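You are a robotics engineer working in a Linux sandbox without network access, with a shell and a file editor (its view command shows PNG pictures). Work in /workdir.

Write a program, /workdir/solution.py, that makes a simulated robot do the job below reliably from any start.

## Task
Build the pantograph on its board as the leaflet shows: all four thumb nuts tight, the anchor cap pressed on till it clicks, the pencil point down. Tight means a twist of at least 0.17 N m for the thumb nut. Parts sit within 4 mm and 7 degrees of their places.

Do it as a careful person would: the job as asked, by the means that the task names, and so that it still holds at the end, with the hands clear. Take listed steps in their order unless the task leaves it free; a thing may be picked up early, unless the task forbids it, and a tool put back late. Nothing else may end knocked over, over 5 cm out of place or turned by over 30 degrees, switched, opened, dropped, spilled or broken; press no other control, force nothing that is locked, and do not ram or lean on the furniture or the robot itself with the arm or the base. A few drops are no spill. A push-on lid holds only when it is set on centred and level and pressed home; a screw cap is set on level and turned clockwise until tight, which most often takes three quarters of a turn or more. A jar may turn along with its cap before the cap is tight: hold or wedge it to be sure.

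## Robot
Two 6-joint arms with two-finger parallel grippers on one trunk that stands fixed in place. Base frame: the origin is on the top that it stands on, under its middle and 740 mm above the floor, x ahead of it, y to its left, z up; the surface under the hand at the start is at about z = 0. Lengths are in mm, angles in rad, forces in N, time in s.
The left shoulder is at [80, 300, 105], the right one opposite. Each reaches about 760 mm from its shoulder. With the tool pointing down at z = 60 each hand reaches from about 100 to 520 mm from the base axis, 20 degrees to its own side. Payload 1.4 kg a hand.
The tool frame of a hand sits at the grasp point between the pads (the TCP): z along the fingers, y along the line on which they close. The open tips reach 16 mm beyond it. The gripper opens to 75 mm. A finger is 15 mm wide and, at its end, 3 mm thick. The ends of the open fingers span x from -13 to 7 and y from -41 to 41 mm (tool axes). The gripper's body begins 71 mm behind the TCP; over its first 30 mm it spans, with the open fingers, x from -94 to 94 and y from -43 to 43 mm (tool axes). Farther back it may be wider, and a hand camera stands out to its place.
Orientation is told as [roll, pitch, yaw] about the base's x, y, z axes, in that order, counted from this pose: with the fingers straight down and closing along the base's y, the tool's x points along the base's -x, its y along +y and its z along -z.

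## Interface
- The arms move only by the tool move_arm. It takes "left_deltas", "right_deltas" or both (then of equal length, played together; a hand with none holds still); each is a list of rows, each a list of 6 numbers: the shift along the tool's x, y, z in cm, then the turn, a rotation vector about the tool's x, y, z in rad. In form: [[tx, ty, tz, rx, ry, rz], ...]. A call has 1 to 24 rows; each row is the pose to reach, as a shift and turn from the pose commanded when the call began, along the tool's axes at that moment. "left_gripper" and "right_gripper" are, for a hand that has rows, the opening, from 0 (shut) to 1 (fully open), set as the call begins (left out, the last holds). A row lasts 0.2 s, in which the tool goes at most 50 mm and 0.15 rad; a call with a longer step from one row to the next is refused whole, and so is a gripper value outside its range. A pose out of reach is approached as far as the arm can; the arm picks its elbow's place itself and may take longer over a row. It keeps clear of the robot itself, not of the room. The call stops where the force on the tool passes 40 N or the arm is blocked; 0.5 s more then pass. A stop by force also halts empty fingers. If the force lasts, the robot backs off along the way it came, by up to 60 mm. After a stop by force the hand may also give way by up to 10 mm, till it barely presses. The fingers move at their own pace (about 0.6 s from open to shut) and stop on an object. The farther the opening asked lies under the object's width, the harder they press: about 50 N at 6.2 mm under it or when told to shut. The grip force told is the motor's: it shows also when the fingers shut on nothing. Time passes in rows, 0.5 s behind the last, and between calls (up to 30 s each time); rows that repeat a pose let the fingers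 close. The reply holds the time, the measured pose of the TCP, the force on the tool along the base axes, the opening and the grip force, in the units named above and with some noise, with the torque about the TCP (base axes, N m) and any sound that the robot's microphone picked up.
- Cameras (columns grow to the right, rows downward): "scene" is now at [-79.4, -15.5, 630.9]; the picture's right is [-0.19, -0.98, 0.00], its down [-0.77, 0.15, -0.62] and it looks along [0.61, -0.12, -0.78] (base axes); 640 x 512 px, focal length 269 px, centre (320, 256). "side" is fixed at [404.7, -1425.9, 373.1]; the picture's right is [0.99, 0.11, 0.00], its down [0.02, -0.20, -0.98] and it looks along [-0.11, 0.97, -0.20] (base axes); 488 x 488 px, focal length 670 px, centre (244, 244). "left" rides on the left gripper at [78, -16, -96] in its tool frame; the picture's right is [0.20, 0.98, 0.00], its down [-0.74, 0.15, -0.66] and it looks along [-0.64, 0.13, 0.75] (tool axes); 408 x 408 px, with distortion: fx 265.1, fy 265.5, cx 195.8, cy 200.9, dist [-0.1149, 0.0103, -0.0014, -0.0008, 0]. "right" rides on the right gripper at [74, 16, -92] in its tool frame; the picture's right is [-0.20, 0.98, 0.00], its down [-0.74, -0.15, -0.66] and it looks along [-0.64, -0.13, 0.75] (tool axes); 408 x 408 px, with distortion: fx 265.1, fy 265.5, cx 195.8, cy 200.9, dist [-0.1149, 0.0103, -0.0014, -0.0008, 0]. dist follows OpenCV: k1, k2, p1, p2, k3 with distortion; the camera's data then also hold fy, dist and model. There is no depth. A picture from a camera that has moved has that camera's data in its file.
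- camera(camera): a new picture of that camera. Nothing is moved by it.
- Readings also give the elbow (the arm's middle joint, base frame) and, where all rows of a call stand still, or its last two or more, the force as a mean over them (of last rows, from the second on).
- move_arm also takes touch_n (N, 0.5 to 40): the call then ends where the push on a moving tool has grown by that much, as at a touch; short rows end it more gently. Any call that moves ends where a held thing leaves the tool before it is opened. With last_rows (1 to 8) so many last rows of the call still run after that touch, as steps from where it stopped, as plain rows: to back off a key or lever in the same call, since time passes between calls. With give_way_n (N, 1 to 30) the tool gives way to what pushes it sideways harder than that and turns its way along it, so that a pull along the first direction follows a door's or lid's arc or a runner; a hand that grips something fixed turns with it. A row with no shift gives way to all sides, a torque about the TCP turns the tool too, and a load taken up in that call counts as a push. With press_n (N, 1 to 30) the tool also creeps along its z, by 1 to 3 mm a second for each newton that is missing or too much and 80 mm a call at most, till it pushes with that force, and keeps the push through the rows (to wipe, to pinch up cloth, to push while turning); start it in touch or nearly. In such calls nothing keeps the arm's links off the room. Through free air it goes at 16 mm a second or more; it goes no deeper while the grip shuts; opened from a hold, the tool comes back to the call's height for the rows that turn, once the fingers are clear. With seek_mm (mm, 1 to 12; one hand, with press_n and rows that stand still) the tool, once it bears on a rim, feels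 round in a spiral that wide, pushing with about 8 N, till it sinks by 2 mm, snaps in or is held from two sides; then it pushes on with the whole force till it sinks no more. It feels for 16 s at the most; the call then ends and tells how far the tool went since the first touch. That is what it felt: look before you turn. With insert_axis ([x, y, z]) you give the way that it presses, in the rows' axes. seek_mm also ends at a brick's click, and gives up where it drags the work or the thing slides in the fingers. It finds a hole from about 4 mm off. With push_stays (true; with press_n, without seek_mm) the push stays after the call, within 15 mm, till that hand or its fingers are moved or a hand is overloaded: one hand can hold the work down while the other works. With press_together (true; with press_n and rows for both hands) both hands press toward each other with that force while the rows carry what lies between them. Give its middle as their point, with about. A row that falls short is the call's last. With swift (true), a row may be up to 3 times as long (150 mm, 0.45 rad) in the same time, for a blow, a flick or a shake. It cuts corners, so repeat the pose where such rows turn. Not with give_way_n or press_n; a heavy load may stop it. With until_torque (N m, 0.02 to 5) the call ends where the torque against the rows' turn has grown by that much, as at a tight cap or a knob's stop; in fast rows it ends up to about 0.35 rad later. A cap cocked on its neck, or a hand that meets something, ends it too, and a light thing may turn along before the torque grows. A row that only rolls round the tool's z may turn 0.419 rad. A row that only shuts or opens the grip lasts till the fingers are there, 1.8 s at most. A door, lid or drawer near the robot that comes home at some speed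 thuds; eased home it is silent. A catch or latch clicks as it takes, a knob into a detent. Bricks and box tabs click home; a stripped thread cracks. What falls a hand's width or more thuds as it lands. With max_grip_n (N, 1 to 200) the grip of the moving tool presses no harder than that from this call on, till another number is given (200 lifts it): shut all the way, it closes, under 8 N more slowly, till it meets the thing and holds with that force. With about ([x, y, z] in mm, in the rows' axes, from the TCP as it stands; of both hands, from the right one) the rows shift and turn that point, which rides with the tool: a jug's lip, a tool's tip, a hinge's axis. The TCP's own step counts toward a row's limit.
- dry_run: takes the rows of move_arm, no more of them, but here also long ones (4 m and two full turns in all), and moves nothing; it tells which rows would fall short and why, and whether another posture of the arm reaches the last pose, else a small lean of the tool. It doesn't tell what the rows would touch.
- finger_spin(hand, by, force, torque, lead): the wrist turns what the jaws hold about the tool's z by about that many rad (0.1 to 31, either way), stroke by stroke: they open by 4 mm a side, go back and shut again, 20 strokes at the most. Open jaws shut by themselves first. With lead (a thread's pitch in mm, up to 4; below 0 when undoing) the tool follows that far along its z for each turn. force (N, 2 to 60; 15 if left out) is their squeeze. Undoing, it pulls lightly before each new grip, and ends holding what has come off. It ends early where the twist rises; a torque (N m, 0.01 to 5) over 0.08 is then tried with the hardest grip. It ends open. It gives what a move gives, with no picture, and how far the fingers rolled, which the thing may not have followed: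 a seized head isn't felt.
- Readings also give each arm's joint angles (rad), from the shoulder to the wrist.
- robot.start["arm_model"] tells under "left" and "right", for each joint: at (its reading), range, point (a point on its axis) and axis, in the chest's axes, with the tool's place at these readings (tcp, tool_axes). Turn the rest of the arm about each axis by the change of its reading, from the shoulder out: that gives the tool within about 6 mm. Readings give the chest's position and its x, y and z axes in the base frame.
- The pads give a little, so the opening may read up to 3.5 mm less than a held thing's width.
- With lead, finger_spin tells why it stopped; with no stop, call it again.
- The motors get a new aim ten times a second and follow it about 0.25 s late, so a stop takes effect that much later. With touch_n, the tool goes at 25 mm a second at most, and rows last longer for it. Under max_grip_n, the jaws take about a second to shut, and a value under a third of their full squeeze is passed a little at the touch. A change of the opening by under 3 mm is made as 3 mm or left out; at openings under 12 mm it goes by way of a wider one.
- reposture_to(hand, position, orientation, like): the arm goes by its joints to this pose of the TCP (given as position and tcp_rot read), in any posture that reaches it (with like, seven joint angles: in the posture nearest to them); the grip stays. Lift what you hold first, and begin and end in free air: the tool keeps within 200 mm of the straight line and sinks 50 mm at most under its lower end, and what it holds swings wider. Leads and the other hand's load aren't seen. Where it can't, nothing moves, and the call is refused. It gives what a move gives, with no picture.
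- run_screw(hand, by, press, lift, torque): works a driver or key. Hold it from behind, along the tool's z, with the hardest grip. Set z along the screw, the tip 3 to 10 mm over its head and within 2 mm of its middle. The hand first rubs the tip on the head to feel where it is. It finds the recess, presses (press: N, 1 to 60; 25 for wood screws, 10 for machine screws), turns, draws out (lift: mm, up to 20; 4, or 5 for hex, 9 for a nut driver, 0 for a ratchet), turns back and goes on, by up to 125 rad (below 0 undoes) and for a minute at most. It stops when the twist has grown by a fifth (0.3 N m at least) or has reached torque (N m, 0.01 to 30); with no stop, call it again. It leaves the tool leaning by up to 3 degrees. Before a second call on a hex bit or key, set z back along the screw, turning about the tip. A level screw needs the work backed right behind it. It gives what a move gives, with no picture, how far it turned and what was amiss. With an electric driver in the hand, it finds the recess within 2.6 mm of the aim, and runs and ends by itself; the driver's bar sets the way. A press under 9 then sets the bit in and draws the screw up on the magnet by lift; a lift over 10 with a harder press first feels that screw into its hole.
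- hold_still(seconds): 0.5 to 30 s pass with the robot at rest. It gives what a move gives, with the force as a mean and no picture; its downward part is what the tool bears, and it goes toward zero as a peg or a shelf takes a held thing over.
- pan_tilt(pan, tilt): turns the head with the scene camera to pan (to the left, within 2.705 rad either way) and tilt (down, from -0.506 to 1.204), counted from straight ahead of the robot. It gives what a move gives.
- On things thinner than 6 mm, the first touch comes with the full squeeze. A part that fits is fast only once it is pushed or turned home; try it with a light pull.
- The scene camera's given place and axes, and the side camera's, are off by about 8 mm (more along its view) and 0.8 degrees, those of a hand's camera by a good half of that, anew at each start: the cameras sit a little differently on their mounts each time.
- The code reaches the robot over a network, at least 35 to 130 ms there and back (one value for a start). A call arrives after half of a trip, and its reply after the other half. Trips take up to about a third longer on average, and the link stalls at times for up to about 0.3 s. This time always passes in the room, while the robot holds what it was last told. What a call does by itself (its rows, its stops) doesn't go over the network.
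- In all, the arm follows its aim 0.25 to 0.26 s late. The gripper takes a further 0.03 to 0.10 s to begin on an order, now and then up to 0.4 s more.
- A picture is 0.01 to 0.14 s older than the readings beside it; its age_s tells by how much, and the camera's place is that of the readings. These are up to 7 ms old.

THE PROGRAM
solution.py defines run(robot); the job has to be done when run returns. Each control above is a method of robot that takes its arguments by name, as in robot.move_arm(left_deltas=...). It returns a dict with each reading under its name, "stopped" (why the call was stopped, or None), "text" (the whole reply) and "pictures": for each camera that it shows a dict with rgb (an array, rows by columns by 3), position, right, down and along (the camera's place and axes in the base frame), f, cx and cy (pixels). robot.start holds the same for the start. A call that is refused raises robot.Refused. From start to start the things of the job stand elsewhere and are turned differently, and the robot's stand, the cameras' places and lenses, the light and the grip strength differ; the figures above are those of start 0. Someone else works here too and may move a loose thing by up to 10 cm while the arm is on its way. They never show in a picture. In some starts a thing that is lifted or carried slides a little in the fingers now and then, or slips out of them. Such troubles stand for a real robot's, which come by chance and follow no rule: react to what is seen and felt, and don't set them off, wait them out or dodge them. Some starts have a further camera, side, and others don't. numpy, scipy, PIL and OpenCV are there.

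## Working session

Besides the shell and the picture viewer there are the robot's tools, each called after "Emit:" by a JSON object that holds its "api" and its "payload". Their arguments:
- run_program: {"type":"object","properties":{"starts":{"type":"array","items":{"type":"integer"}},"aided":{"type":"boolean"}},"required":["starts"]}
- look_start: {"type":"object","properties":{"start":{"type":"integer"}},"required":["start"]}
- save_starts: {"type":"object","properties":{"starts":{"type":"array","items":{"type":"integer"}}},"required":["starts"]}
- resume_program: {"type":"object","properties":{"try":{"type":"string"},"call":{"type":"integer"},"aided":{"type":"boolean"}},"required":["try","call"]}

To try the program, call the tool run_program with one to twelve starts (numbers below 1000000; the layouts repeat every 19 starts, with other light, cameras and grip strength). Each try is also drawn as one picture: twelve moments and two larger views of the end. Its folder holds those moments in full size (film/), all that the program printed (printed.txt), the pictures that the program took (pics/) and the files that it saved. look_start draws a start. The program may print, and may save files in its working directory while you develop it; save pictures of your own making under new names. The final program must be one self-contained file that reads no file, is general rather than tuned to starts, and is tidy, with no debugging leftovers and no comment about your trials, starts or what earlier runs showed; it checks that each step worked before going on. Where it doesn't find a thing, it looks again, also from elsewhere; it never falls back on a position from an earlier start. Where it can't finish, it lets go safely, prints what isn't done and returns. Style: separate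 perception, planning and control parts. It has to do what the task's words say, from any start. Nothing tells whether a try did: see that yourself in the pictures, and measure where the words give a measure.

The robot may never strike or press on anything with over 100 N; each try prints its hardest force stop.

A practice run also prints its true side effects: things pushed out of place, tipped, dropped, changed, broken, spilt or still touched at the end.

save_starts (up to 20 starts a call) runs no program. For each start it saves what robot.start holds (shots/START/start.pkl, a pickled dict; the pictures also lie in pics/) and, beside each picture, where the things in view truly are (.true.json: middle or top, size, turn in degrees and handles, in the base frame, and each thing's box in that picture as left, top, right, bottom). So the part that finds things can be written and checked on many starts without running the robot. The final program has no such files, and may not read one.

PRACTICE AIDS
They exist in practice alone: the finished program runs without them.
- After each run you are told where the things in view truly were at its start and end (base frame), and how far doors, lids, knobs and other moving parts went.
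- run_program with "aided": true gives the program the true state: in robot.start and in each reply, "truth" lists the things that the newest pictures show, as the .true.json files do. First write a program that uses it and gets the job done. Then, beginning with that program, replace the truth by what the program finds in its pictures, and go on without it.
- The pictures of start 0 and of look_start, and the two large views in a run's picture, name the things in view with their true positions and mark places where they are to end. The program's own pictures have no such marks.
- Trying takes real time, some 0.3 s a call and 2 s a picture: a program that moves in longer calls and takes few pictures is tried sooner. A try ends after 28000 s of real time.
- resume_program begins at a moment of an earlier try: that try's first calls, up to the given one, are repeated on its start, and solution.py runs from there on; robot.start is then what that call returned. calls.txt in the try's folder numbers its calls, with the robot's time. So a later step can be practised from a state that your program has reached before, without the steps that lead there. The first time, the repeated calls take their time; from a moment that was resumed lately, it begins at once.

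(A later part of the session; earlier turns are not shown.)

```bash
cd /workdir; cat src/d_tracking.py src/e_finding.py
```

```text
# ======================================================================================================
# Perception: fitting a body's outline to a picture
# ======================================================================================================

class View:
    """A picture, with the body of the camera that took it."""

    def __init__(self, world, camera, picture):
        self.world, self.camera = world, camera
        self.info = {key: value for key, value in picture.items() if key != 'rgb'}  # DEV
        self.image = cv2.GaussianBlur(picture['rgb'].astype(np.float32), (0, 0), 0.5) + 10
        self.tones = np.log(self.image) @ TONE_OF_RGB.T.astype(np.float32)
        self.size = np.array(self.image.shape[1::-1])
        self.focal = np.array([picture['f'], picture.get('fy', picture['f'])])
        self.centre = np.array([picture['cx'], picture['cy']])
        self.distortion = np.array(picture.get('dist', np.zeros(5)), float)
        self.slopes = {}
        self.mask_fingers()

    def mask_fingers(self):
        self.hidden = self.cover([body for body in self.world.bodies if body.name in ('finger', 'palm')
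                                  and body.parent is self.camera.parent], 3)

    def project(self, points):
        x, y = np.moveaxis(points[..., :2] / np.maximum(points[..., 2:], 1.0), -1, 0)
        k1, k2, p1, p2, _ = self.distortion
        square = np.minimum(x * x + y * y, 3.0)
        scale = 1 + k1 * square + k2 * square ** 2
        return np.stack([x * scale + 2 * p1 * x * y + p2 * (square + 2 * x * x),
                         y * scale + 2 * p2 * x * y + p1 * (square + 2 * y * y)], -1) * self.focal + self.centre

    def rays(self, pixels):
        flat = cv2.undistortPoints(((pixels - self.centre) / self.focal).reshape(-1, 1, 2), np.eye(3), self.distortion)
        return unit(np.c_[flat[:, 0], np.ones(len(flat))])

    def pose_of(self, body):
        return inverse(self.world.pose(self.camera)) @ self.world.pose(body)

    def inside(self, pixels, margin=2):
        return ((pixels >= margin) & (pixels <= self.size - 1 - margin)).all(-1)

    def silhouette(self, placed, margin):
        """The pixels that these (solid, pose) pairs take up."""
        mask = np.zeros(self.image.shape[:2], np.uint8)
        for solid, pose in placed:
            points = carry(pose, np.vstack([solid.vertices, solid.edges[:, 0]]))
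            if (points[:, 2] > 10).sum() > 2:
                pixels = self.project(points[points[:, 2] > 10]).clip(-3000, 3000)
                cv2.fillConvexPoly(mask, cv2.convexHull((pixels * 8).round().astype(np.int32)), 1, shift=3)
        return cv2.dilate(mask, cv2.getStructuringElement(cv2.MORPH_ELLIPSE, (2 * margin + 1,) * 2)) > 0

    def cover(self, bodies, margin, materials=range(len(MATERIALS))):
        return self.silhouette([(solid, pose) for body in bodies for pose in [self.pose_of(body)] for solid in body.solids
                                if solid.material in materials], margin)

    def cast(self, rays, placed):
        """For each ray the distance, the solid and the material that it meets first among (body, pose) pairs."""
        camera = self.world.pose(self.camera)
        depth = camera[2, 3] / np.maximum(-rays @ camera[2, :3], 1e-4)
        hit, material = np.zeros(len(rays), np.int64), np.zeros(len(rays), int)
        for body, pose in placed:
            eye, local = place_of(inverse(pose)), rays @ pose[:3, :3]
            for solid in body.solids:
                offset = solid.middle - eye
                near = np.flatnonzero(offset @ offset - np.maximum(local @ offset, 0) ** 2 < solid.radius ** 2)
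                if len(near):
                    rate = local[near] @ solid.planes[:, :3].T
                    reach = -(solid.planes[:, :3] @ eye + solid.planes[:, 3]) / np.where(rate == 0, 1e-12, rate)
                    enter, leave = np.where(rate < 0, reach, 0).max(1), np.where(rate >= 0, reach, np.inf).min(1)
                    first = (enter < leave) & (enter < depth[near])
                    near = near[first]
                    depth[near], hit[near], material[near] = enter[first], id(solid), solid.material
        return depth, hit, material

    def slope(self, scale):
        """The step in tone across each pixel, along the columns and the rows, at this scale."""
        if scale not in self.slopes:
            soft = cv2.GaussianBlur(self.tones, (0, 0), scale)
            gain = 2.5 * np.hypot(scale, 1.0) / 8
            self.slopes[scale] = np.concatenate([cv2.Sobel(soft, -1, 1, 0), cv2.Sobel(soft, -1, 0, 1)], -1) * gain
        return self.slopes[scale]


class Outline:
    """The points of a body's silhouette that a view should show, each with the change of tone across it.
    With whole, what rides on the body counts as a part of it."""

    def __init__(self, view, body, pose, whole=False):
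        self.view, self.own = view, body.name == 'finger'
        eye = place_of(inverse(pose))
        members = [(body, np.eye(4))] + [(other, other.pose) for other in view.world.bodies if whole and other.parent is body]
        solids, frames = zip(*[(solid, frame) for member, frame in members for solid in member.solids if solid.weight])
        edges = np.vstack([solid.edges @ frame[:3, :3].T + np.outer([1, 0, 0, 0], place_of(frame))
                           for solid, frame in zip(solids, frames)])
        owner = np.repeat(np.arange(len(solids)), [len(solid.edges) for solid in solids])
        facing = np.einsum('nfk,nk->nf', edges[:, 2:], eye - edges[:, 0]) > 0
        spots = carry(pose, edges[:, 0])
        keep = (facing[:, 0] != facing[:, 1]) & (spots[:, 2] > 25) & view.inside(view.project(spots), -25)
        edges, owner = edges[keep], owner[keep]
        self.points, self.tangents, self.outward = edges[:, 0], edges[:, 1], edges[:, 2] + edges[:, 3]
        self.weights, self.contrast = np.zeros(0), np.zeros((0, 3))
        if not len(edges):
            return
        pixels, normals = self.trace(pose)
        placed = [(other, pose @ inverse(view.pose_of(body)) @ view.pose_of(other) if other is body or other.rides_on(body)
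                   else view.pose_of(other)) for other in view.world.bodies if other.known and other.solids]
        probes = pixels + np.array([-0.6, 0.6, 3.0, -2.2])[:, None, None] * normals
        depth, hit, material = (part.reshape(4, -1) for part in view.cast(view.rays(probes), placed))
        distance = np.linalg.norm(self.points - eye, axis=1)
        flat = np.array([solid.flat for solid in solids])[owner]
        step = TONE_TABLE[material[0]] - TONE_TABLE[material[1]]
        if self.own:
            step[:] = TONES['gripper']
        strength = (step ** 2) @ TONE_TRUST
        contrast = (step * TONE_TRUST) / np.maximum(strength, 0.02)[:, None]
        stray = np.maximum(*[np.abs(((TONE_TABLE[material[far]] - TONE_TABLE[material[near]]) * contrast).sum(1))
                             for near, far in ((1, 2), (0, 3))])
        keep = ((hit[0] == np.array([id(solid) for solid in solids])[owner]) & (material[0] != material[1])
                & (depth[1] > distance * 0.985) & (stray < 0.45) & (strength > 0.02))
        resting = ~flat & (depth[1] < distance + 1.5)
        weights = np.array([solid.weight for solid in solids])[owner] * np.where(resting | (stray > 0), 0.3, 1.0)
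        self.points, self.tangents, self.outward = self.points[keep], self.tangents[keep], self.outward[keep]
        self.weights, self.contrast = weights[keep], contrast[keep]
        self.dev = [solids[k] for k in owner[keep]], resting[keep]  # DEV

    def trace(self, pose):
        """Where the points fall in the picture, and the outward normals there."""
        project = self.view.project
        pixels = project(carry(pose, self.points))
        normals = unit(project(carry(pose, self.points + 0.1 * self.tangents)) - pixels)[:, ::-1] * [1, -1]
        out = project(carry(pose, self.points + 0.1 * self.outward)) - pixels
        return pixels, normals * np.where((normals * out).sum(1) < 0, -1, 1)[:, None]

    def motion(self, pose):
        """How a twist of the body moves the points in the picture (n x 2 x 6)."""
        project = self.view.project
        pixels = project(carry(pose, self.points))
        along = np.stack([project(carry(pose, self.points + 0.1 * axis)) - pixels for axis in (X, Y, Z)], -1) / 0.1
        return np.concatenate([along, np.cross(self.points[:, None], along)], -1)

    def visible(self, pixels):
        column, row = np.moveaxis(pixels.round().astype(int).clip(0, self.view.size - 1), -1, 0)
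        return self.view.inside(pixels) & (self.own | ~self.view.hidden[row, column]), row, column

    def search(self, pose, covariance, random):
        """The pose within the covariance at which the outline meets the picture's edges best, by sampling."""
        subset = random.permutation(len(self.points))[:90]
        values, vectors = np.linalg.eigh(covariance)
        root = vectors * np.sqrt(np.maximum(values, 0))
        pixels, normals = (part[subset] for part in self.trace(pose))
        motion = self.motion(pose)[subset] @ root
        wanted = -(normals[:, :, None] * self.contrast[subset, None]).reshape(-1, 6).astype(np.float32)
        reach = np.sqrt(np.mean(np.sum(motion ** 2, (1, 2))))
        if reach < 1.5:
            return pose
        rates, axes = np.linalg.eigh(np.einsum('nij,nik->jk', motion, motion) / len(subset))
        draws = np.vstack([np.zeros(6), random.normal(size=(int(np.clip(reach * 120, 300, 3000)), 6))])
        for scale in [scale for scale in (4, 2) if reach > 2.5 * scale] + [1, 1]:
            seen, row, column = self.visible(pixels + np.einsum('nij,kj->kni', motion, draws))
            response = np.einsum('kni,ni->kn', self.view.slope(scale)[row, column], wanted).clip(-0.3, 0.8)
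            score = np.where(seen, response, 0.15) @ self.weights[subset] / self.weights[subset].sum()
            best = draws[np.argsort(0.008 * (draws ** 2).sum(1) - score)[:15]]
            jitter = axes * np.minimum(0.5, 0.8 * scale / np.sqrt(np.maximum(rates, 1e-9)))
            draws = np.vstack([best, np.repeat(best, 50, 0) + random.normal(size=(750, 6)) @ jitter.T])
        return pose @ pose_of(root @ best[0])

    def measure(self, pose, reach):
        """For each point whether it is in view, whether an edge lies within reach, and how far outward."""
        pixels, normals = self.trace(pose)
        steps = np.arange(-reach - 2, reach + 2.01, 0.5)
        lines = pixels[:, None] + steps[:, None] * normals[:, None]
        seen = self.visible(pixels[:, None] + np.array([-2, 0, 2])[:, None] * normals[:, None])[0].all(1)
        profile = np.mean([cv2.remap(self.view.image, (lines + side * normals[:, None, ::-1] * [1, -1]).astype(np.float32),
                                     None, cv2.INTER_LINEAR, borderMode=cv2.BORDER_REPLICATE) for side in (-0.8, 0, 0.8)], 0)
        channels = self.contrast @ TONE_OF_RGB
        inner, outer, steps = profile[:, :-6], profile[:, 6:], steps[3:-3]
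        response = np.einsum('nsk,nk->ns', np.log(inner / outer), channels)
        peak = np.argmax(np.minimum(response, 1.5) * (1 - 0.35 * (steps / reach) ** 2) + 0.05 * response, 1)
        index = np.arange(len(peak))
        level = (inner + outer)[index, peak]
        linear = np.einsum('nsk,nk->ns', (profile[:, 1:-5] - profile[:, 5:-1]) / level[:, None], channels)
        close = np.abs(np.arange(len(steps)) - peak[:, None]) <= 2
        top = np.argmax(np.where(close, linear, -np.inf), 1).clip(1, len(steps) - 2)
        before, at, after = (linear[index, top + k] for k in (-1, 0, 1))
        offset = steps[top] + 0.25 * np.clip((before - after) / np.minimum(before - 2 * at + after, -1e-6), -2, 2)
        return seen, seen & (response[index, peak] > 0.22) & (at >= np.maximum(before, after)), offset, normals

    def fit(self, pose, prior, covariance, reaches):
        """Draws the outline onto the edges; gives the Fit."""
        stiffness = np.zeros((7, 7))
        stiffness[:6, :6] = np.linalg.inv(covariance + spread(*[1e-2] * 3, *[1e-4] * 3))
        stiffness[6, 6] = 1 / 0.25 ** 2
        for reach in reaches:
            seen, found, offset, normals = self.measure(pose, reach)
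            rows = np.c_[np.einsum('ni,nij->nj', normals, self.motion(pose)), np.ones(len(offset))]
            weights = self.weights * found / max(1.0, (self.weights * found).sum() / 40)
            pull, step = np.r_[twist_of(inverse(pose) @ prior), 0], np.zeros(7)
            for scale in (reach / 2, reach / 3, reach / 4, reach / 4):
                trust = weights / (1 + ((offset - rows @ step) / scale) ** 2) / (0.15 * reach + 0.1) ** 2
                normal, slope = rows.T @ (rows * trust[:, None]), rows.T @ (trust * offset)
                step = np.linalg.solve(normal + stiffness, slope + stiffness @ pull)
            pose = pose @ pose_of(step[:6])
        good = found & (np.abs(offset - rows @ step) < 0.9)
        share = normal[:6, 6] / (normal[6, 6] + stiffness[6, 6])
        information = normal[:6, :6] - np.outer(share, normal[6, :6])
        rest = slope[:6] - share * slope[6] - information @ step[:6]
        free = np.linalg.solve(information + spread(*[0.5] * 3, *[20] * 3), rest)
        return Fit(pose, pose @ pose_of(free), information, self.weights @ good, self.weights @ seen)


class Fit:
    """pose heeds the prior, seen only the picture. support and expected are weighted counts of outline points."""

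    def __init__(self, pose, seen=None, information=None, support=0.0, expected=0.0):
        self.pose, self.seen, self.information, self.support, self.expected = pose, seen, information, support, expected
        self.quality = support / (expected + 1)
        self.good = support > 8 and self.quality > 0.55


RANDOM = np.random.default_rng(0)


def track(view, body, pose, covariance, whole=False):
    """Fits the body to the picture from a pose in the camera's frame and that pose's covariance."""
    outline = Outline(view, body, pose, whole)
    if len(outline.points) < 6:
        return Fit(pose)
    fit = outline.fit(outline.search(pose, covariance, RANDOM), pose, covariance, (4, 3))
    outline = Outline(view, body, fit.pose, whole)
    return outline.fit(fit.pose, pose, covariance, (3, 2, 2)) if len(outline.points) >= 6 else Fit(pose)


# ======================================================================================================
# Perception: the height of things, and finding them by their colours
# ======================================================================================================

class Terrain:
    """The height of all that stands on the table, but for some bodies, on a grid."""
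    CORNER, CELL, SHAPE = np.array([-300.0, -900.0]), 1.5, np.array([760, 1200])
    REACHES = (1.5, 4.5, 9.0, 18.0)
    DEPTHS = {'pine pocket': 5.0, 'walnut pocket': BOARD_TOP - POCKET_FLOOR}

    def __init__(self, world, spared=()):
        self.heights = np.zeros(self.SHAPE, np.float32)
< truncated lines 247-252 >
..., cv2.getStructuringElement(cv2.MORPH_ELLIPSE, (size, size))).ravel()
                        for size in sizes]

    def add(self, solid, pose):
        depth = self.DEPTHS.get(MATERIALS[solid.material])
        corners = (carry(pose, solid.vertices)[:, :2] - self.CORNER) / self.CELL
        low, high = np.clip([corners.min(0), corners.max(0) + 2], 0, self.SHAPE).astype(int)
        if (solid.flat and not depth) or (high <= low).any():
            return
        inside = np.zeros(high - low, np.uint8)
        cv2.fillConvexPoly(inside, cv2.convexHull(((corners - low)[:, ::-1] * 8).round().astype(np.int32)), 1, shift=3)
        cells = np.argwhere(inside) + low
        planes = solid.planes @ inverse(pose)
        planes = planes[planes[:, 2] > 0.1]
        tops = (-((cells * self.CELL + self.CORNER) @ planes[:, :2].T + planes[:, 3]) / planes[:, 2]).min(1)
        self.heights[tuple(cells.T)] = tops - depth if depth else np.maximum(self.heights[tuple(cells.T)], tops)

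    def cells(self, points):
        rows, columns = (((points[..., k] - self.CORNER[k]) / self.CELL + 0.5).astype(np.int32).clip(0, self.SHAPE[k] - 1)
                         for k in (0, 1))
        return rows * int(self.SHAPE[1]) + columns

    def under(self, points):
        return self.heights.ravel()[self.cells(points)]

    def gap(self, poses, points, enough):
        """For each pose, about how near these points that ride with it come to anything, up to enough."""
        gaps = []
        for batch in np.array_split(poses.astype(np.float32), len(poses) // 200 + 1):
            placed = (batch[:, :3, :3] @ points.T.astype(np.float32) + batch[:, :3, 3:]).transpose(0, 2, 1)
            cells = self.cells(placed)
            gaps.append(np.min([np.maximum((placed[..., 2] - widened[cells]).min(1), inner)
                                for inner, widened in zip((-np.inf,) + self.REACHES, self.widened) if inner < enough], 0))
        return np.minimum(np.concatenate(gaps), enough)


# The tones that the materials have from above, against the table, and how much they vary. Sheen makes them
# lighter and paler at once.
COLOURS = {'table': ((-0.1, 0, 0), (0.3, 0.035, 0.045)), 'paper': ((0.4, 0, 0), (0.2, 0.035, 0.045)),
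           'walnut': ((-0.55, 0.275, 0.23), (0.22, 0.04, 0.055)), 'pine': ((-0.1, 0.125, 0.22), (0.32, 0.028, 0.05)),
           'beech': ((-0.25, 0.215, 0.29), (0.3, 0.034, 0.045)), 'brass': ((-0.65, 0.27, 0.78), (0.4, 0.09, 0.2)),
           'black': ((-1.35, 0.08, 0.09), (0.33, 0.09, 0.13)), 'red': ((-0.9, 0.78, 0.15), (0.37, 0.18, 0.15)),
           'blue': ((-0.6, -0.45, -0.35), (0.4, 0.18, 0.13))}
WHITENING = np.linalg.cholesky(np.linalg.inv([[1, -0.35, -0.3], [-0.35, 1, 0.65], [-0.3, 0.65, 1]]))
LOOK_ALIKES = {'red': ['ring'], 'black': ['walnut pocket', 'gripper']}


class Colours:
    """Tells for each pixel of a view how much it looks like each material, from -0.5 to 1."""

    def __init__(self, view):
        self.view, world = view, view.world
        self.blocked = view.hidden | view.cover([body for body in world.bodies if body.known and body.name in
                                                 ('stand', 'leaflet')], 2) | self.arms()
        tones = view.tones - self.grey()
        self.distances = {name: np.square((tones - mean) / sigma @ WHITENING).sum(-1) / 2 + np.log(sigma).sum()
                          for name, (mean, sigma) in COLOURS.items()}

    def arms(self):
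        view, mask = self.view, np.zeros(self.view.image.shape[:2], np.uint8)
        for hand, arm in view.world.arms.items():
            if not view.camera.rides_on(arm):
                balls = [(*place_of(pose), radius) for pose, radius in zip(links(hand, arm.joints), (45, 42, 55, 50, 50))]
                balls += [(*carry(arm.tool(), (0, 0, -95)), 105), (*carry(arm.tool(), (0, 0, 0)), 48)]
                for ball in np.vstack([np.linspace(a, b, 10) for a, b in zip(balls, balls[1:])]):
                    point = carry(inverse(view.world.pose(view.camera)), ball[:3])
                    if point[2] > max(ball[3], 0.4 * np.linalg.norm(point)):
                        radius = view.focal[0] * ball[3] * np.linalg.norm(point) ** 0.5 / point[2] ** 1.5
                        cv2.circle(mask, view.project(point).round().astype(int).tolist(), int(radius), 1, -1)
        return mask > 0

    def grey(self):
        """The tone that the table has in this picture, judged from the surfaces that are known."""
        view = self.view
        pixels = np.argwhere(~self.blocked[::8, ::8]) * 8
        rays = view.rays(pixels[:, ::-1].astype(float))
        depth, _, material = view.cast(rays, [(body, view.pose_of(body)) for body in view.world.bodies if body.known])
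        x, y, _ = carry(view.world.pose(view.camera), rays * depth[:, None]).T
        far = 450 if all(body.known for body in view.world.bodies if 'board' in body.name) else 165
        names = np.array(MATERIALS)[material]
        sure = np.isin(names, ('walnut', 'pine')) | ((names == 'table') & (x > 0) & (x < far) & (np.abs(y) < 420))
        if sure.sum() < 20:
            names[:], sure[:] = 'table', True
        return np.median(view.tones[tuple(pixels[sure].T)] - [COLOURS[name][0] for name in names[sure]], 0)

    def evidence(self, *names):
        own, other = (np.min([distance for name, distance in self.distances.items() if (name in names) == wanted], 0)
                      for wanted in (True, False))
        return np.where(self.blocked, 0, np.clip((other - own) / 1.5, -0.5, 1)).astype(np.float32)

    def unexplained(self, part):
        """The evidence for each of a part's colours, less what other known things account for."""
        others, found = [body for body in self.view.world.bodies if body.known and body is not part], {}
        for colour in part.kind.colours:
            alike = [MATERIALS.index(name) for name in [colour] + LOOK_ALIKES.get(colour, [])]
            evidence = self.evidence(colour)
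            found[colour] = np.where(self.view.cover(others, 2, alike), np.minimum(evidence, -0.1), evidence)
        return found


def likeness(view, evidence, part, pose):
    """How well the part, in a pose from the camera, covers its colours in the view and nothing else: 1 at best, and
    not a number where the view cannot tell."""
    others = [(body, view.pose_of(body)) for body in view.world.bodies if body.known and body.solids and body is not part]
    reach = 2 * int(6 * view.focal[0] / max(np.linalg.norm(place_of(pose)), 100)) + 1
    whole, scores = view.silhouette([(solid, pose) for solid in part.solids], 0), []
    if whole.sum() < 8:
        return np.nan
    rays = view.rays(np.argwhere(whole)[:, ::-1].astype(float))
    depth, _, material = view.cast(rays, [(part, pose)])
    free = view.cast(rays, others)[0] > depth - 3
    for colour, image in evidence.items():
        own, mask = material == MATERIALS.index(colour), np.zeros(whole.shape, np.uint8)
        mask[whole] = own
        values = image[whole][own & free]
        if np.count_nonzero(values) > max(8, 0.3 * own.sum()):
            close = image[cv2.dilate(mask, np.ones((reach, reach))) > 0]
            scores.append(values.sum() / max(np.maximum(close, 0).sum(), np.abs(values).sum()))
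    return np.mean(scores) if scores else np.nan


def end_patches(part):
    """Spots on a bar near its two ends, and spots beyond them."""
    half = part.solids[0].vertices[:, 0].max()
    return np.array([ring(5, BAR_THICKNESS, 8, (side * (half + beyond), 0)) for beyond in (-35, 30) for side in (-1, 1)])


def ends_seen(view, evidence, part, pose):
    """Tells bars apart by their length: for each end patch, 1 if the view agrees, -1 if not, 0 if it cannot tell."""
    if not part.kind.is_bar:
        return np.ones(4)
    pixels = view.project(carry(pose, end_patches(part)))
    column, row = np.moveaxis(pixels.round().astype(int).clip(0, view.size - 1), -1, 0)
    wood = np.max(list(evidence.values()), 0)[row, column] * view.inside(pixels)
    there, absent = wood.mean(1) > 0.4, wood.mean(1) < np.array([-0.25, -0.25, 0, 0])
    return np.where((wood != 0).all(1), (1 * there - absent) * [1, 1, -1, -1], 0)


def plausibility(view, evidence, part, pose):
    """The likeness, less for a bar whose ends are not seen, and none for one of the wrong length."""
    ends = ends_seen(view, evidence, part, pose)
    return likeness(view, evidence, part, pose) * (0.6 + 0.1 * ends.sum()) * (ends.min() >= 0)


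def sightings(view, evidence, footprint, height, yaws, cell, count):
    """Lays the evidence flat at a height and gives the best (score, pose) matches of a convex footprint in it."""
    grid = np.stack([*np.meshgrid(np.arange(-40, 660, cell), np.arange(-620, 700, cell), indexing='ij')], -1)
    points = carry(inverse(view.world.pose(view.camera)) @ shift(0, 0, height), np.pad(grid, ((0, 0), (0, 0), (0, 1))))
    pixels = np.where(points[..., 2:] > 0.3 * np.linalg.norm(points, axis=-1, keepdims=True), view.project(points), -9)
    flat = cv2.remap(evidence, pixels.astype(np.float32), None, cv2.INTER_LINEAR)
    rim = int(np.ceil(9 / cell))
    half = int(np.linalg.norm(footprint[:, :2], axis=1).max() / cell) + rim + 3
    scores = []
    for yaw in yaws:
        shape = np.zeros((2 * half + 1,) * 2, np.uint8)
        corners = (carry(turn(Z * yaw), footprint)[:, 1::-1] / cell + half) * 8
        cv2.fillConvexPoly(shape, cv2.convexHull(corners.round().astype(np.int32)), 1, shift=3)
        inner, outer = (cv2.dilate(shape, cv2.getStructuringElement(cv2.MORPH_ELLIPSE, (2 * k + 1,) * 2)) for k in (1, 1 + rim))
        inside, around = (cv2.filter2D(image, -1, mask / mask.sum(), borderType=cv2.BORDER_CONSTANT)
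                          for image, mask in ((flat, shape), (np.maximum(flat, 0), outer - inner)))
        scores.append(inside - 0.8 * around)
    reachable = np.min([apart(grid, arm_base(hand)) for hand in HANDS], 0) < 560
    score, which, found = np.where(reachable, np.max(scores, 0), -1), np.argmax(scores, 0), []
    for _ in range(count):
        best = np.unravel_index(score.argmax(), score.shape)
        pose = shift(*grid[best], height) @ turn(Z * yaws[which[best]])
        found.append((score[best], pose))
        score[(np.abs((grid - grid[best]) @ pose[:2, :2]) < np.maximum(0.8 * np.ptp(footprint[:, :2], axis=0), 20)).all(-1)] = -1
    return found


def part_sightings(view, evidence, part, count):
    """The (score, pose) pairs of where a view shows something like the part; each lies on the ray to its middle."""
    kind = part.kind
    footprint = carry(kind.lying(turn(Y * kind.rests[0] * DEG)), kind.solids[0].vertices)
    long = np.ptp(footprint[:, 0]) > 40
    found = sightings(view, np.max(list(evidence.values()), 0), footprint * [1, 0.9, 1] if long else footprint * 0.8,
                      25, np.arange(0, 180, 4 if long else 180) * DEG, 2.5, count)
    return [(score, pose) for score, pose in found if score > (0.12 if long else 0.2)]


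def attitudes(kind, yaw):
    """The ways that a part may lie, the usual ones first, each with whether that is a flat and steady one."""
    if kind.is_bar:
        return [(turn(Z * (yaw + half)), steady) for steady in (True, False) for half in (0, np.pi)[:3 - kind.turns]]
    if 0 not in kind.rests:
        return [(turn(Z * (yaw + half)) @ turn(Y * 90 * DEG), steady) for steady in (True, False) for half in (0, np.pi)]
    ways = [(turn(Y * tilt * DEG) @ turn(Z * yaw * DEG), True) for tilt in kind.rests if tilt != 90
            for yaw in ((0, 20, 40) if kind.turns else (0,))]
    leaning = [(90, 12, True), (25, 6, False), (52, 8, False), (120, 8, False)]
    return ways + [(turn(Z * 2 * np.pi * k / count) @ turn(Y * tilt * DEG), steady)
                   for tilt, count, steady in leaning for k in range(count)]


def resting_poses(terrain, kind, eye, sighting, attitude):
    """The poses with this attitude, borne by the terrain, whose middle lies on the ray from the eye to a sighting."""
    lying, ray = kind.lying(attitude), place_of(sighting) - eye
    around = terrain.under(place_of(sighting) + np.vstack([ring(radius, 0) for radius in range(0, 49, 8)]))
    for level in np.unique(around[around < 60].round()):
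        x, y, _ = eye + ray * (level + carry(lying, kind.middle)[2] - eye[2]) / ray[2]
        pose = shift(x, y, level) @ lying
        heights = terrain.under(carry(pose, kind.skin)) - level
        if np.mean(np.abs(heights) < 1.5) > 0.04 and np.mean(heights > 1.5) < (0.03 if kind.is_bar else 0.4):
            yield pose


def sliding(pose, distance, angle, lift=0.02, tilt=1e-4, point=(0, 0, 0)):
    """The covariance, in a body's own axes, of its moving about on a level top."""
    axes = adjoint(shift(*point) @ inverse(pose) @ shift(*place_of(pose)))
    return axes @ spread(distance, distance, lift, tilt, tilt, angle) @ axes.T


class Guess:
    """A way that a part may lie, with its pose counted from a nearby body, and how well views bear it out."""

    def __init__(self, world, part, near, pose, steady):
        self.part, self.near, self.steady, self.scores, self.ends = part, near, steady, [], np.zeros(4)
        self.first = self.pose = inverse(world.pose(near)) @ pose
        self.covariance = self.doubt(pose)

    def doubt(self, pose):
        kind = self.part.kind
        return sliding(pose, *((5, 0.05) if kind.is_bar else (3, 0.25)),
                       *((0.4, 0.005) if self.steady else (4, 0.1) if kind.is_bar else (2, 0.2)), kind.middle)

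    @property
    def score(self):
        standing = self.part.kind.turns == 6 and tilt_of(self.first) < 0.1
        return np.mean(self.scores) + 0.06 * self.steady + 0.06 * standing - 0.5 * (self.ends.min() < 0)

    def test(self, view, evidence):
        """Fits the guess to one more view and scores its outline and its colours; False if it is not in view."""
        frame, covariance = view.pose_of(self.near), self.covariance + spread(*[0.6] * 3, *[0.005] * 3)
        fit = track(view, self.part, frame @ self.pose, covariance)
        if fit.information is None:
            return False
        self.pose = inverse(frame) @ fit.pose
        self.covariance = np.linalg.inv(np.linalg.inv(covariance) + 0.5 * fit.information)
        self.ends += ends_seen(view, evidence, self.part, fit.pose)
        self.scores.append(0.5 * (fit.quality + np.nan_to_num(likeness(view, evidence, self.part, fit.pose), nan=0.4)))
        self.dev = getattr(self, 'dev', []) + [(round(fit.quality, 2), round(float(2 * self.scores[-1] - fit.quality), 2))]  # DEV
        return True

    def settled(self):
        """The fitted pose; for a steady one, with the height and the tilt that it must have."""
        if not self.steady:
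            return self.pose
        before, after = (carry(pose, self.part.kind.middle) for pose in (self.first, self.pose))
        return shift(*(after - before)[:2]) @ about(before, turn(Z * yaw_of(self.pose @ inverse(self.first)))) @ self.first
```

```bash
cd /workdir; sed -n 8,24p src/e_finding.py; cat src/f_bench.py src/g_planning.py
```

```text
    """The height of all that stands on the table, but for some bodies, on a grid."""
    CORNER, CELL, SHAPE = np.array([-300.0, -900.0]), 1.5, np.array([760, 1200])
    REACHES = (1.5, 4.5, 9.0, 18.0)
    DEPTHS = {'pine pocket': 5.0, 'walnut pocket': BOARD_TOP - POCKET_FLOOR}

    def __init__(self, world, spared=()):
        self.heights = np.zeros(self.SHAPE, np.float32)
        for body in world.bodies:
            if body.known and body not in spared and not any(body.rides_on(arm) for arm in world.arms.values()):
                for solid in body.solids:
                    self.add(solid, world.pose(body))
        sizes = [2 * round(reach / self.CELL) + 1 for reach in self.REACHES]
        self.widened = [cv2.dilate(self.heights, cv2.getStructuringElement(cv2.MORPH_ELLIPSE, (size, size))).ravel()
                        for size in sizes]

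    def add(self, solid, pose):
        depth = self.DEPTHS.get(MATERIALS[solid.material])


# ======================================================================================================
# Perception: keeping track of the things on the table
# ======================================================================================================

PART_NAMES = ('pencil', 'socket bar', 'plain long bar', *['short bar'] * 2, 'tracer pivot', *['black pivot'] * 3,
              *['thumb nut'] * 4, 'anchor cap')
FACING_ROBOT = np.arange(-130, -49, 4) * DEG


class Bench:
    """The robot's two hands and all that it knows of the table. seated holds the parts that are built in."""

    def __init__(self, robot):
        self.robot, self.world = robot, World()
        add = self.world.add
        self.hands = [Hand(robot, self.world, name) for name in HANDS]
        self.head = add('head', [], None, np.eye(4))
        self.head_camera = add('camera', [], self.head, np.eye(4), spread(5, 5, 8, 0.008, 0.008, 0.008))
        self.stand, self.leaflet = add('stand', stand_solids(), None, np.eye(4)), add('leaflet', leaflet_solids())
        self.board = add('pantograph board', board_solids())
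        self.rack, self.tray = add('bar board', rack_solids()), add('pivot board', tray_solids())
        self.boards = [self.board, self.rack, self.tray]
        self.parts = [add(name, KINDS[name].solids) for name in PART_NAMES]
        self.seated, self.view = [], None

    def pose(self, body):
        return self.world.pose(body)

    def middle(self, part):
        return carry(self.pose(part), part.kind.middle)

    def loose(self):
        return [part for part in self.parts if part not in self.seated and all(part is not hand.held for hand in self.hands)]

    def forget(self, body):
        self.world.put(body, None, None, np.zeros((6, 6)))

    def unsettle(self, body, distance, angle):
        self.world.doubt(body, sliding(self.pose(body), distance, angle))

    def lay(self, part, pose, covariance):
        """Starts the estimate of a loose part, counted from the board that it lies on, if any."""
        under = [board for board in self.boards
                 if (np.abs(place_of(inverse(self.pose(board)) @ pose)) < board.solids[0].vertices.max(0))[:2].all()]
        parent = under[0] if under else None
        self.world.put(part, parent, inverse(self.pose(parent)) @ pose, covariance)

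    def gripped(self, hand, part, grip):
        """The part is now between the jaws, which have centred it and laid their faces against it."""
        world = self.world
        world.hand_over(part, hand.model)
        hand.held = part
        say('in hand', twist_of(part.pose @ grip) * [1, 1, 1, 1e3, 1e3, 1e3])  # DEV
        axes = adjoint(grip @ shift(0, 0, 8))
        world.doubt(part, axes @ spread(0.4, 2, 0.3, 0.04, 0.01, 0.04) @ axes.T)
        trust = np.diag([0, 1 / 0.2 ** 2, 0, 1 / 0.006 ** 2, 0, part.kind.is_bar / 0.006 ** 2])
        back = np.linalg.inv(axes)
        world.fuse(hand.model, part, inverse(grip), back.T @ trust @ back, np.zeros((6, 6)))

    # Measuring things that are about where they are thought to be

    def fit(self, body, extra=0.0, whole=False):
        """Fits a body to the newest view; extra is more doubt about its pose."""
        pose, matrix = self.world.between(self.view.camera, body)
        covariance = matrix @ self.world.covariance @ matrix.T + extra
        fit = track(self.view, body, pose, covariance, whole)
        log_fit(self.view, body, pose, covariance, fit)  # DEV
        return fit

    def measure(self, body, extra=None):
        """Takes a good fit into the estimate. Where the body is not where it should be, tries with extra doubt."""
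        fit, camera = self.fit(body), self.view.camera
        if extra is not None and fit.expected > 12 and fit.quality < 0.7:
            first, second = self.fit(body, whole=True), self.fit(body, extra, whole=True)
            if second.quality > max(first.quality + 0.2, 0.72) and second.support > first.support + 6:
                say('MOVED', body.name, twist_of(inverse(first.pose) @ second.pose) * [1, 1, 1, 1e3, 1e3, 1e3])  # DEV
                self.world.doubt(body, extra)
                self.world.fuse(camera, body, second.seen, second.information, spread(*[0.5] * 3, *[0.003] * 3))
                fit = self.fit(body)
        if fit.good:
            floor = spread(*[0.05] * 3, *[2e-4] * 3) if body in self.boards else spread(*[0.2] * 3, *[0.005] * 3)
            self.world.fuse(camera, body, fit.seen, fit.information, floor)
        return fit

    def look(self, hand, part=None, extra=None):
        """Takes a picture with the hand's camera, measures the boards and what is built, and gives the part's fit."""
        view = self.view = View(self.world, hand.camera, self.robot.camera(camera=hand.name)['pictures'][hand.name])
        if hand.held is None and hand.width > 12 and hand.finger_looks < 6:
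            hand.finger_looks += 1
            for finger in hand.fingers:
                self.measure(finger)
            view.mask_fingers()

        def distance(body):
            return np.linalg.norm(place_of(view.pose_of(body)))

        for board in sorted(self.boards, key=distance):
            if distance(board) < 420:
                self.measure(board, sliding(self.pose(board), 6, 0.04))
        for other in self.seated:
            if other is not part and distance(other) < 240:
                self.measure(other)
        fit = part and self.measure(part, extra)
        log_look(self, hand)  # DEV
        return fit

    # Finding things

    def survey(self, pan=0.0):
        """Takes a picture from the head, and finds in it the boards and parts that are not where they were."""
        self.robot.pan_tilt(pan=pan, tilt=1.0)
        picture = self.robot.camera(camera='scene')['pictures']['scene']
        self.head.pose = camera_pose(picture)
        self.view = View(self.world, self.head_camera, picture)
        self.find_boards()
        if all(board.known for board in self.boards):
            self.find_parts()
        log_look(self, None)  # DEV

    def find_boards(self):
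        view, lost = self.view, [board for board in self.boards if not (board.known and self.measure(board).good)]
        if not lost:
            return
        colours = Colours(view)
        walnut, pine = ([pose @ shift(0, 0, -BOARD_TOP) for score, pose in
                         sightings(view, colours.evidence(*woods), board.solids[0].vertices, BOARD_TOP, FACING_ROBOT, 6, count)
                         if score > 0.25]
                        for board, woods, count in ((self.board, ['walnut'], 1), (self.rack, ['pine', 'beech'], 2)))
        if self.rack.known:
            pine.sort(key=lambda pose: apart(place_of(pose), place_of(self.rack.pose)))
        else:
            beech, back = colours.evidence('beech'), inverse(self.pose(view.camera))
            pine.sort(key=lambda pose: -beech[view.silhouette([(self.rack.solids[0], back @ pose)], 0)].mean())
        for board, pose in [*zip([self.board], walnut), *zip([self.rack, self.tray], pine if len(pine) == 2 else [])]:
            if board in lost:
                self.world.put(board, None, pose, sliding(pose, 7, 0.04))
                self.measure(board)
        if self.board.known and not self.leaflet.known:
            pose = self.board.pose @ shift(15, 160, 0)
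            self.world.put(self.leaflet, None, pose, spread(35, 22, 0.1, 1e-3, 1e-3, 0.06))
            fit = max((self.fit(self.leaflet) for _ in range(4)), key=lambda fit: fit.support)
            self.leaflet.pose = self.pose(view.camera) @ fit.pose if fit.quality > 0.3 else pose

    def find_parts(self, but=None):
        """Forgets the loose parts that the newest view does not show in their places, and seeks those that are lost."""
        colours, loose = Colours(self.view), [part for part in self.loose() if part is not but]
        terrain = Terrain(self.world, loose)
        for part in loose:
            if part.known and plausibility(self.view, colours.unexplained(part), part, self.view.pose_of(part)) < 0.1:
                self.forget(part)
        for part in loose:
            if not part.known:
                self.find(part, colours.unexplained(part), terrain)

    def find(self, part, evidence, terrain):
        """Lays a part where it best fits the newest view, lying in its usual way; a place far from its board counts less."""
        def score(pose):
            return plausibility(self.view, evidence, part, inverse(self.pose(self.view.camera)) @ pose)

        poses = [pose for _, sighting in part_sightings(self.view, evidence, part, 3)
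                 for pose, _ in self.ways_to_lie(terrain, part, sighting, 2 if part.name == 'socket bar' else 1)]
        ways = [(np.nan_to_num(score(pose)) * np.interp(apart(place_of(pose), self.home(part)), (350, 600), (1, 0.15)), pose)
                for pose in poses]
        ways += [(max(0.3, 3 * np.nan_to_num(score(pose), nan=1)), pose) for pose in self.in_tube(part)]
        best, pose = max(ways, key=lambda way: way[0], default=(0, None))
        say('found', part.name, '%.2f' % best, pose is not None and (place_of(pose), tilt_of(pose) / DEG))  # DEV
        if best > 0.15:
            self.lay(part, pose, sliding(pose, 4, 0.05))

    def home(self, part):
        return place_of((self.rack if part.kind.is_bar else self.tray).pose)

    def shows(self, part):
        """Whether the newest view has the part's colours where the part should be, or cannot tell."""
        return not likeness(self.view, Colours(self.view).unexplained(part), part, self.view.pose_of(part)) < 0.2

    def in_tube(self, part):
        return [self.pose(self.tray) @ shift(*TUBE_SITE, TUBE_FLOOR)] if part.name == 'pencil' else []

    def ways_to_lie(self, terrain, part, sighting, most=None):
        eye = place_of(self.pose(self.view.camera))
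        return [(pose, steady) for attitude, steady in attitudes(part.kind, yaw_of(sighting))[:most]
                for pose in resting_poses(terrain, part.kind, eye, sighting, attitude)]

    def sight(self, part, place):
        """Where the newest view shows something like the part, as near to a place as may be."""
        found = part_sightings(self.view, Colours(self.view).unexplained(part), part, 4)
        return max(found, key=lambda pair: pair[0] - apart(place_of(pair[1]), place) / 80, default=(0, None))[1]

    def guesses(self, part, sighting):
        """The ways that the part may lie at a sighting."""
        near = min(self.boards, key=lambda board: apart(place_of(board.pose), place_of(sighting)))
        ways = self.ways_to_lie(Terrain(self.world, self.loose()), part, sighting)
        ways += [(pose, False) for pose in self.in_tube(part) if apart(place_of(pose), place_of(sighting)) < 70]
        self.lay(part, sighting, sliding(sighting, 4, 0.05))
        return [Guess(self.world, part, near, pose, steady) for pose, steady in ways]

    def weed(self, guesses, count):
        """Tests guesses against the newest view and keeps the best."""
        evidence = Colours(self.view).unexplained(guesses[0].part) if guesses else None
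        return sorted((guess for guess in guesses if guess.test(self.view, evidence)), key=lambda guess: -guess.score)[:count]

    def adopt(self, guess):
        """Takes a guess for the truth; another part that was thought to be there is not."""
        part, pose = guess.part, self.pose(guess.near) @ guess.settled()
        self.lay(part, pose, guess.doubt(pose))
        self.measure(part)
        for other in self.loose():
            if other is not part and other.known and apart(self.middle(other), self.middle(part)) < 17:
                self.forget(other)


# ======================================================================================================
# Planning: keeping clear
# ======================================================================================================

OPEN_WIDTH, TIP = 75.0, 16.0
PLAY_TO_GRIP = 14.0
WORK_MARGIN = 0.04
STEEPEST = 58 * DEG
HOUSING_SKIN = skin_of(housing_solids(), 12)
HOUSING_EDGES = np.vstack([solid.edges[:, 0] for solid in housing_solids()])
FINGER_SKIN = np.vstack([skin_of([solid], step) for solid, step in zip(finger_solids(1), (4, 6, 10))])
FINGER_SKIN[FINGER_SKIN[:, 2] > 0, 2] *= TIP / FINGER[0, 0, 2]


class Setback(Exception):
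    """A step went otherwise than planned."""


def gripper_points(*widths):
    return np.vstack([(FINGER_SKIN + Y * width / 2) * [1, side, 1] for width in widths for side in (1, -1)] + [HOUSING_SKIN])


def clear_of_robot(tools):
    """For each pose, whether the gripper's housing and the wrist keep away from the mast and the arms' feet."""
    housing, wrist = (np.einsum('nij,kj->nki', tools[:, :3, :3], points) + tools[:, None, :3, 3]
                      for points in (HOUSING_EDGES, [LINKS[5]]))
    posts = [((-10, 0), 72, 128)] + [(arm_base(hand), 90, 153) for hand in HANDS]
    return np.all([(apart(housing, post).min(1) > near) & (apart(wrist, post)[:, 0] > far) for post, near, far in posts], 0)


def strain(hand, tools, headroom=0.0):
    """How awkward it is for the arm to work at poses and up to headroom over them; infinite where it cannot."""
    low, high = (hand.model.joints_roughly(shift(0, 0, up) @ tools) for up in (0, headroom))
    margin, tilt = np.minimum(joint_margin(low), joint_margin(high)), np.arccos(np.clip(-tools[:, 2, 2], -1, 1))
    cost = (0.1 / np.clip(margin, WORK_MARGIN, 0.3) + 0.15 * low[:, 5] ** 2 + 4 * np.maximum(low[:, 1] - 0.8, 0)
            + 2.5 * tilt + 15 * np.maximum(tilt - 32 * DEG, 0))
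    return np.where((margin > WORK_MARGIN) & (tilt < STEEPEST) & clear_of_robot(tools), cost, np.inf)


def route(hand, goal, width):
    """Joint readings for a way to the goal: straight up, across at the lowest clear height, straight down."""
    terrain, start = Terrain(hand.world), hand.tool
    points = gripper_points(hand.width, width)
    if hand.held:
        points = np.vstack([points, carry(hand.held.pose, hand.held.kind.skin)])
    best = -np.inf, None
    for height in np.arange(min(start[2, 3], goal[2, 3]), 230, 12):
        over_start, over_goal = (shift(0, 0, max(height - pose[2, 3], 0)) @ pose for pose in (start, goal))
        try:
            up, down = hand.line(over_start), hand.line(over_goal, goal)[::-1] + hand.line(goal, goal)
        except Setback:
            continue
        swing = np.abs(up[-1] - down[0]).max()
        tools = np.array([hand.model.tool(joints) for joints in np.linspace(up[-1], down[0], int(swing / 0.025) + 2)])
        gap = min(terrain.gap(tools, points, 18).min(), 18 if clear_of_robot(tools[1:-1]).all() else 5)
        if gap >= min(18, 8 + 0.15 * np.linalg.norm(place_of(goal) - place_of(start)) + 20 * swing):
            return up, down
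        best = max(best, (gap, (up, down)), key=lambda pair: pair[0])
    if best[0] < 4:
        raise Setback(f'no clear way for the {hand.name} hand')
    return best[1]


def viewpoints(bench, place, distance, hands):
    """A hand, and two poses of its tool from which its camera sees a place from different sides."""
    terrain, yaws, best = Terrain(bench.world), np.arange(24) * 15 * DEG, (np.inf, None, None)
    for hand in hands:
        outward = unit(np.cross(place - arm_base(hand.name), Z))
        ways = [(lean * DEG, farther) for lean in (0, 10, 20, 32) for farther in (0, 25, 50)]
        tools = np.array([shift(*place) @ turn(outward * lean) @ turn(Z * yaw) @ DOWN @ shift(25, 0, -distance - farther)
                          for yaw in yaws for lean, farther in ways])
        clear = terrain.gap(shift(0, 0, -8) @ tools, gripper_points(OPEN_WIDTH), 18) >= 18
        costs = np.where(clear, strain(hand, tools), np.inf).reshape(len(yaws), -1) + [farther / 40 for _, farther in ways]
        tools, costs = tools.reshape(len(yaws), -1, 4, 4)[range(len(yaws)), costs.argmin(1)], costs.min(1)
        pairs = costs + costs[:, None] + 6 * np.maximum(90 * DEG - np.abs(wrap(yaws - yaws[:, None])), 0) + hand.parked
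        if pairs.min() < best[0]:
            pair = tools[list(np.unravel_index(pairs.argmin(), pairs.shape))]
            best = pairs.min(), hand, sorted(pair, key=lambda tool: abs(hand.model.joints_roughly(tool)[5] - hand.joints[5]))
    if best[1] is None:
        raise Setback('a place cannot be looked at')
    return best[1:]


# ======================================================================================================
# Planning: which hand takes a part, with which grip, and where it sets the part down in between
# ======================================================================================================

RELAY = 5.0
STOPS = [(x, y) for x in (115, 145) for y in (-90, -30, 30, 90)]


@functools.lru_cache(None)
def grips_of(kind):
    """The tool's poses in the part's axes with which it can be held, and what speaks against each."""
    grips = []
    if kind.is_bar:
        for (rank, x), depth, half, lean in itertools.product(enumerate(kind.zone), (6.0, 2.5), (0, np.pi)[:3 - kind.turns],
                                                              np.arange(-30, 31, 10) * DEG):
            back = shift(0, 0, (depth - 7 * abs(np.sin(lean))) / np.cos(lean) - TIP)
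            grips.append((shift(x, 0, BAR_THICKNESS / 2) @ turn(Z * half) @ turn(Y * lean) @ DOWN @ back,
                          0.3 * rank + 0.4 * (6 - depth)))
    else:
        low, high = kind.zone
        lying = carry(kind.lying(turn(Y * 90 * DEG)), kind.middle)[2]
        for lean in np.arange(-174, 181, 6) * DEG if high else np.arange(-90, 91, 6) * DEG:
            sin, cos = abs(np.sin(lean)), np.cos(lean)
            height = low + 6.5 * sin if cos > -0.01 else high - 6.5 * sin
            beyond = min(5 * sin, lying - 1.6 - 6.5 * abs(cos)) if sin > 0.7 else 4 * sin
            azimuths = (0, 15, 30, 45) if kind.turns and sin < 0.51 else (0, 30) if kind.turns else (0,)
            for azimuth, aside in itertools.product(azimuths, (0, 4.5, -4) if high and sin > 0.4 else (0,)):
                grips.append((turn(Z * azimuth * DEG) @ shift(-np.sign(lean) * beyond, 0, height) @ turn(Y * lean) @ DOWN
                              @ shift(aside, 0, -TIP), 0.7 * abs(aside)))
    return [np.array(column) for column in zip(*grips)]


def stances(hands, terrain, kind, grips, poses, headroom):
    """What it costs each hand to hold the part with each grip in each pose."""
    tools, points = poses[None] @ grips[:, None], gripper_points(kind.width + PLAY_TO_GRIP)
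    costs = np.full((len(hands), *tools.shape[:2]), np.inf)
    fair = (-tools[..., 2, 2] > np.cos(STEEPEST)) & (np.abs(tools[..., 2, 1]) < (0.3 if kind.is_bar or kind.turns else 0.14))
    costs[:, fair] = [strain(hand, tools[fair], headroom) for hand in hands]
    fair = np.isfinite(costs).any(0)
    if fair.any():
        touching, raised = terrain.gap(tools[fair], points, 1.5), terrain.gap(shift(0, 0, 7) @ tools[fair], points, 9)
        costs[:, fair] += np.where(touching > -0.5, 5 * np.maximum(1.2 - touching, 0) + 0.35 * (9 - raised), np.inf)
    return costs


def stops_for(terrain, kind):
    """Free places between the arms for the part. For each, the poses that it may be let go in, their cost, and the
    poses in which it then lies."""
    if kind.is_bar:
        ways = [turn(Z * yaw * DEG) for yaw in range(0, 360 // kind.turns, 15)]
    else:
        ways = [turn(Z * yaw * DEG) @ turn(Y * 90 * DEG) for yaw in range(0, 360, 45)] + [np.eye(4)] * (0 in kind.rests)
    slants = (0,) if kind.is_bar or 0 not in kind.rests else (0, 9, -9, 18, -18)
    for way in ways:
        poses = np.array([kind.lying(way @ equal @ turn(Y * slant * DEG)) for slant in slants for equal in kind.equals])
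        costs = np.repeat([0.4 * (slant / 9) ** 2 for slant in slants], len(kind.equals))
        free = [shift(*stop) for stop in STOPS if terrain.gap(shift(*stop, 19) @ poses[:1], kind.skin, 18)[0] >= 18]
        for place in free if kind.is_bar else [free[k] for k in RANDOM.permutation(len(free))[:3]]:
            yield place @ poses, costs, place @ poses[:len(kind.equals)]


def sweeps(costs):
    """For a round part's stances, through how many of its equal poses the hand can go on clockwise from each."""
    able = np.isfinite(costs)
    return np.cumprod([np.roll(able, step, -1) for step in range(able.shape[-1])], 0).sum(0) - 1


class Transfer:
    """A hand takes a part, seen in the pose source, with a grip and sets it down in the pose target."""

    def __init__(self, hand, grip, source, target, final):
        self.hand, self.grip, self.source, self.target, self.final = hand, grip, source, target, final


def plan_transfer(bench, part, seat, noise):
    """The first of the transfers that bring the part to its seat most easily; noise gives other ones a chance."""
    kind, hands, terrain = part.kind, bench.hands, Terrain(bench.world, [part])
    grips, against = grips_of(kind)
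    sources, seats = bench.pose(part) @ kind.equals, seat.pose(bench) @ kind.equals
    taking = stances(hands, terrain, kind, grips, sources, lift_for(part) - 8) + against[:, None]
    taking += noise * RANDOM.random(taking.shape[:2])[..., None] + noise * RANDOM.random(taking.shape)
    seating = stances(hands, terrain, kind, grips, seats, seat.entry + 7)
    seating += 8 * np.maximum(np.arccos(np.clip(-grips[:, 2, 2], -1, 1)) - 15 * DEG, 0)[:, None]
    if part.name == 'thumb nut':
        seating += np.where(sweeps(seating) >= 4, 14 / np.maximum(sweeps(seating), 1), np.inf)
    endings = [(seating, seats)]
    if (taking.min(-1) + seating.min(-1)).min() > RELAY + 3:
        stops = [(stances(hands, terrain, kind, grips, poses, 12) + costs + RELAY, poses,
                  stances(hands, terrain, kind, grips, lying, 12).min(-1) + against)
                 for poses, costs, lying in stops_for(terrain, kind)]
        for _ in range(3):
            onward = np.min([costs.min(-1) for costs, _ in endings], 0)
            endings[1:] = [(costs + (again + onward).min(), poses) for costs, poses, again in stops]
    costs, poses = min(endings, key=lambda ending: (taking.min(-1) + ending[0].min(-1)).min())
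    total = taking.min(-1) + costs.min(-1)
    if not np.isfinite(total.min()):
        raise Setback(f'no way to take the {part.name} to its place')
    hand, grip = np.unravel_index(total.argmin(), total.shape)
    say('PLAN', part.name, 'cost %.1f take %.1f' % (total.min(), taking[hand, grip].min()), 'direct %.1f' % (taking.min(-1) + seating.min(-1)).min(), hands[hand].name, 'final' if poses is seats else 'relay', 'grip', place_of(grips[grip]), 'lean %.0f' % (np.arctan2(-grips[grip][0, 2], -grips[grip][2, 2]) / DEG), 'q', *[hands[hand].model.joints_roughly(p @ grips[grip]) for p in (sources[taking[hand, grip].argmin()], poses[costs[hand, grip].argmin()])])  # DEV
    return Transfer(hands[hand], grips[grip], sources[taking[hand, grip].argmin()], poses[costs[hand, grip].argmin()],
                    poses is seats)


def lift_for(part):
    return TUBE_TOP + 5 if part.name == 'pencil' else 20.0


def plan_stop(bench, hand):
    """Where to set down what the hand holds."""
    kind, terrain = hand.held.kind, Terrain(bench.world)
    stops = [(stances([hand], terrain, kind, inverse(hand.held.pose)[None], poses, 12)[0, 0] + costs, poses)
             for poses, costs, _ in stops_for(terrain, kind)]
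    costs, poses = min(stops, key=lambda stop: stop[0].min(), default=(np.array([np.inf]), None))
    if not np.isfinite(costs.min()):
        raise Setback(f'no place to set the {hand.held.name} down')
    return poses[costs.argmin()]


def sweep_of(bench, hand):
    """How far the hand can turn the round part that it holds, clockwise from where it is."""
    part = hand.held
    poses = np.array([about(bench.middle(part), equal) @ bench.pose(part) for equal in part.kind.equals])
    costs = stances([hand], Terrain(bench.world), part.kind, inverse(part.pose)[None], shift(0, 0, 2) @ poses, 0)
    costs[..., 0] = 0
    return max(sweeps(costs)[0, 0, 0], 1) * 2 * np.pi / len(poses)


def plan_stroke(bench, nut, pose):
    """The hand that can turn the nut best, its tool's pose at the start of a stroke, and the stroke's angle."""
    kind = nut.kind
    grips = np.array([shift(0, 0, 1) @ grip for grip in grips_of(kind)[0] if -grip[2, 2] > np.cos(32 * DEG)])
    costs = stances(bench.hands, Terrain(bench.world, [nut]), kind, grips, pose @ kind.equals, 2)
    lengths = np.minimum(sweeps(costs), 13)
    parked = np.array([hand.parked for hand in bench.hands])[:, None, None]
    costs = np.where(lengths >= 2, 30 / np.maximum(lengths, 1) + costs.min(-1, keepdims=True) + 0.1 * costs + 0.5 * parked, np.inf)
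    if not np.isfinite(costs.min()):
        raise Setback('no hand can turn a nut')
    hand, grip, start = np.unravel_index(costs.argmin(), costs.shape)
    return bench.hands[hand], pose @ kind.equals[start] @ grips[grip], lengths[hand, grip, start] * 2 * np.pi / len(kind.equals)
```

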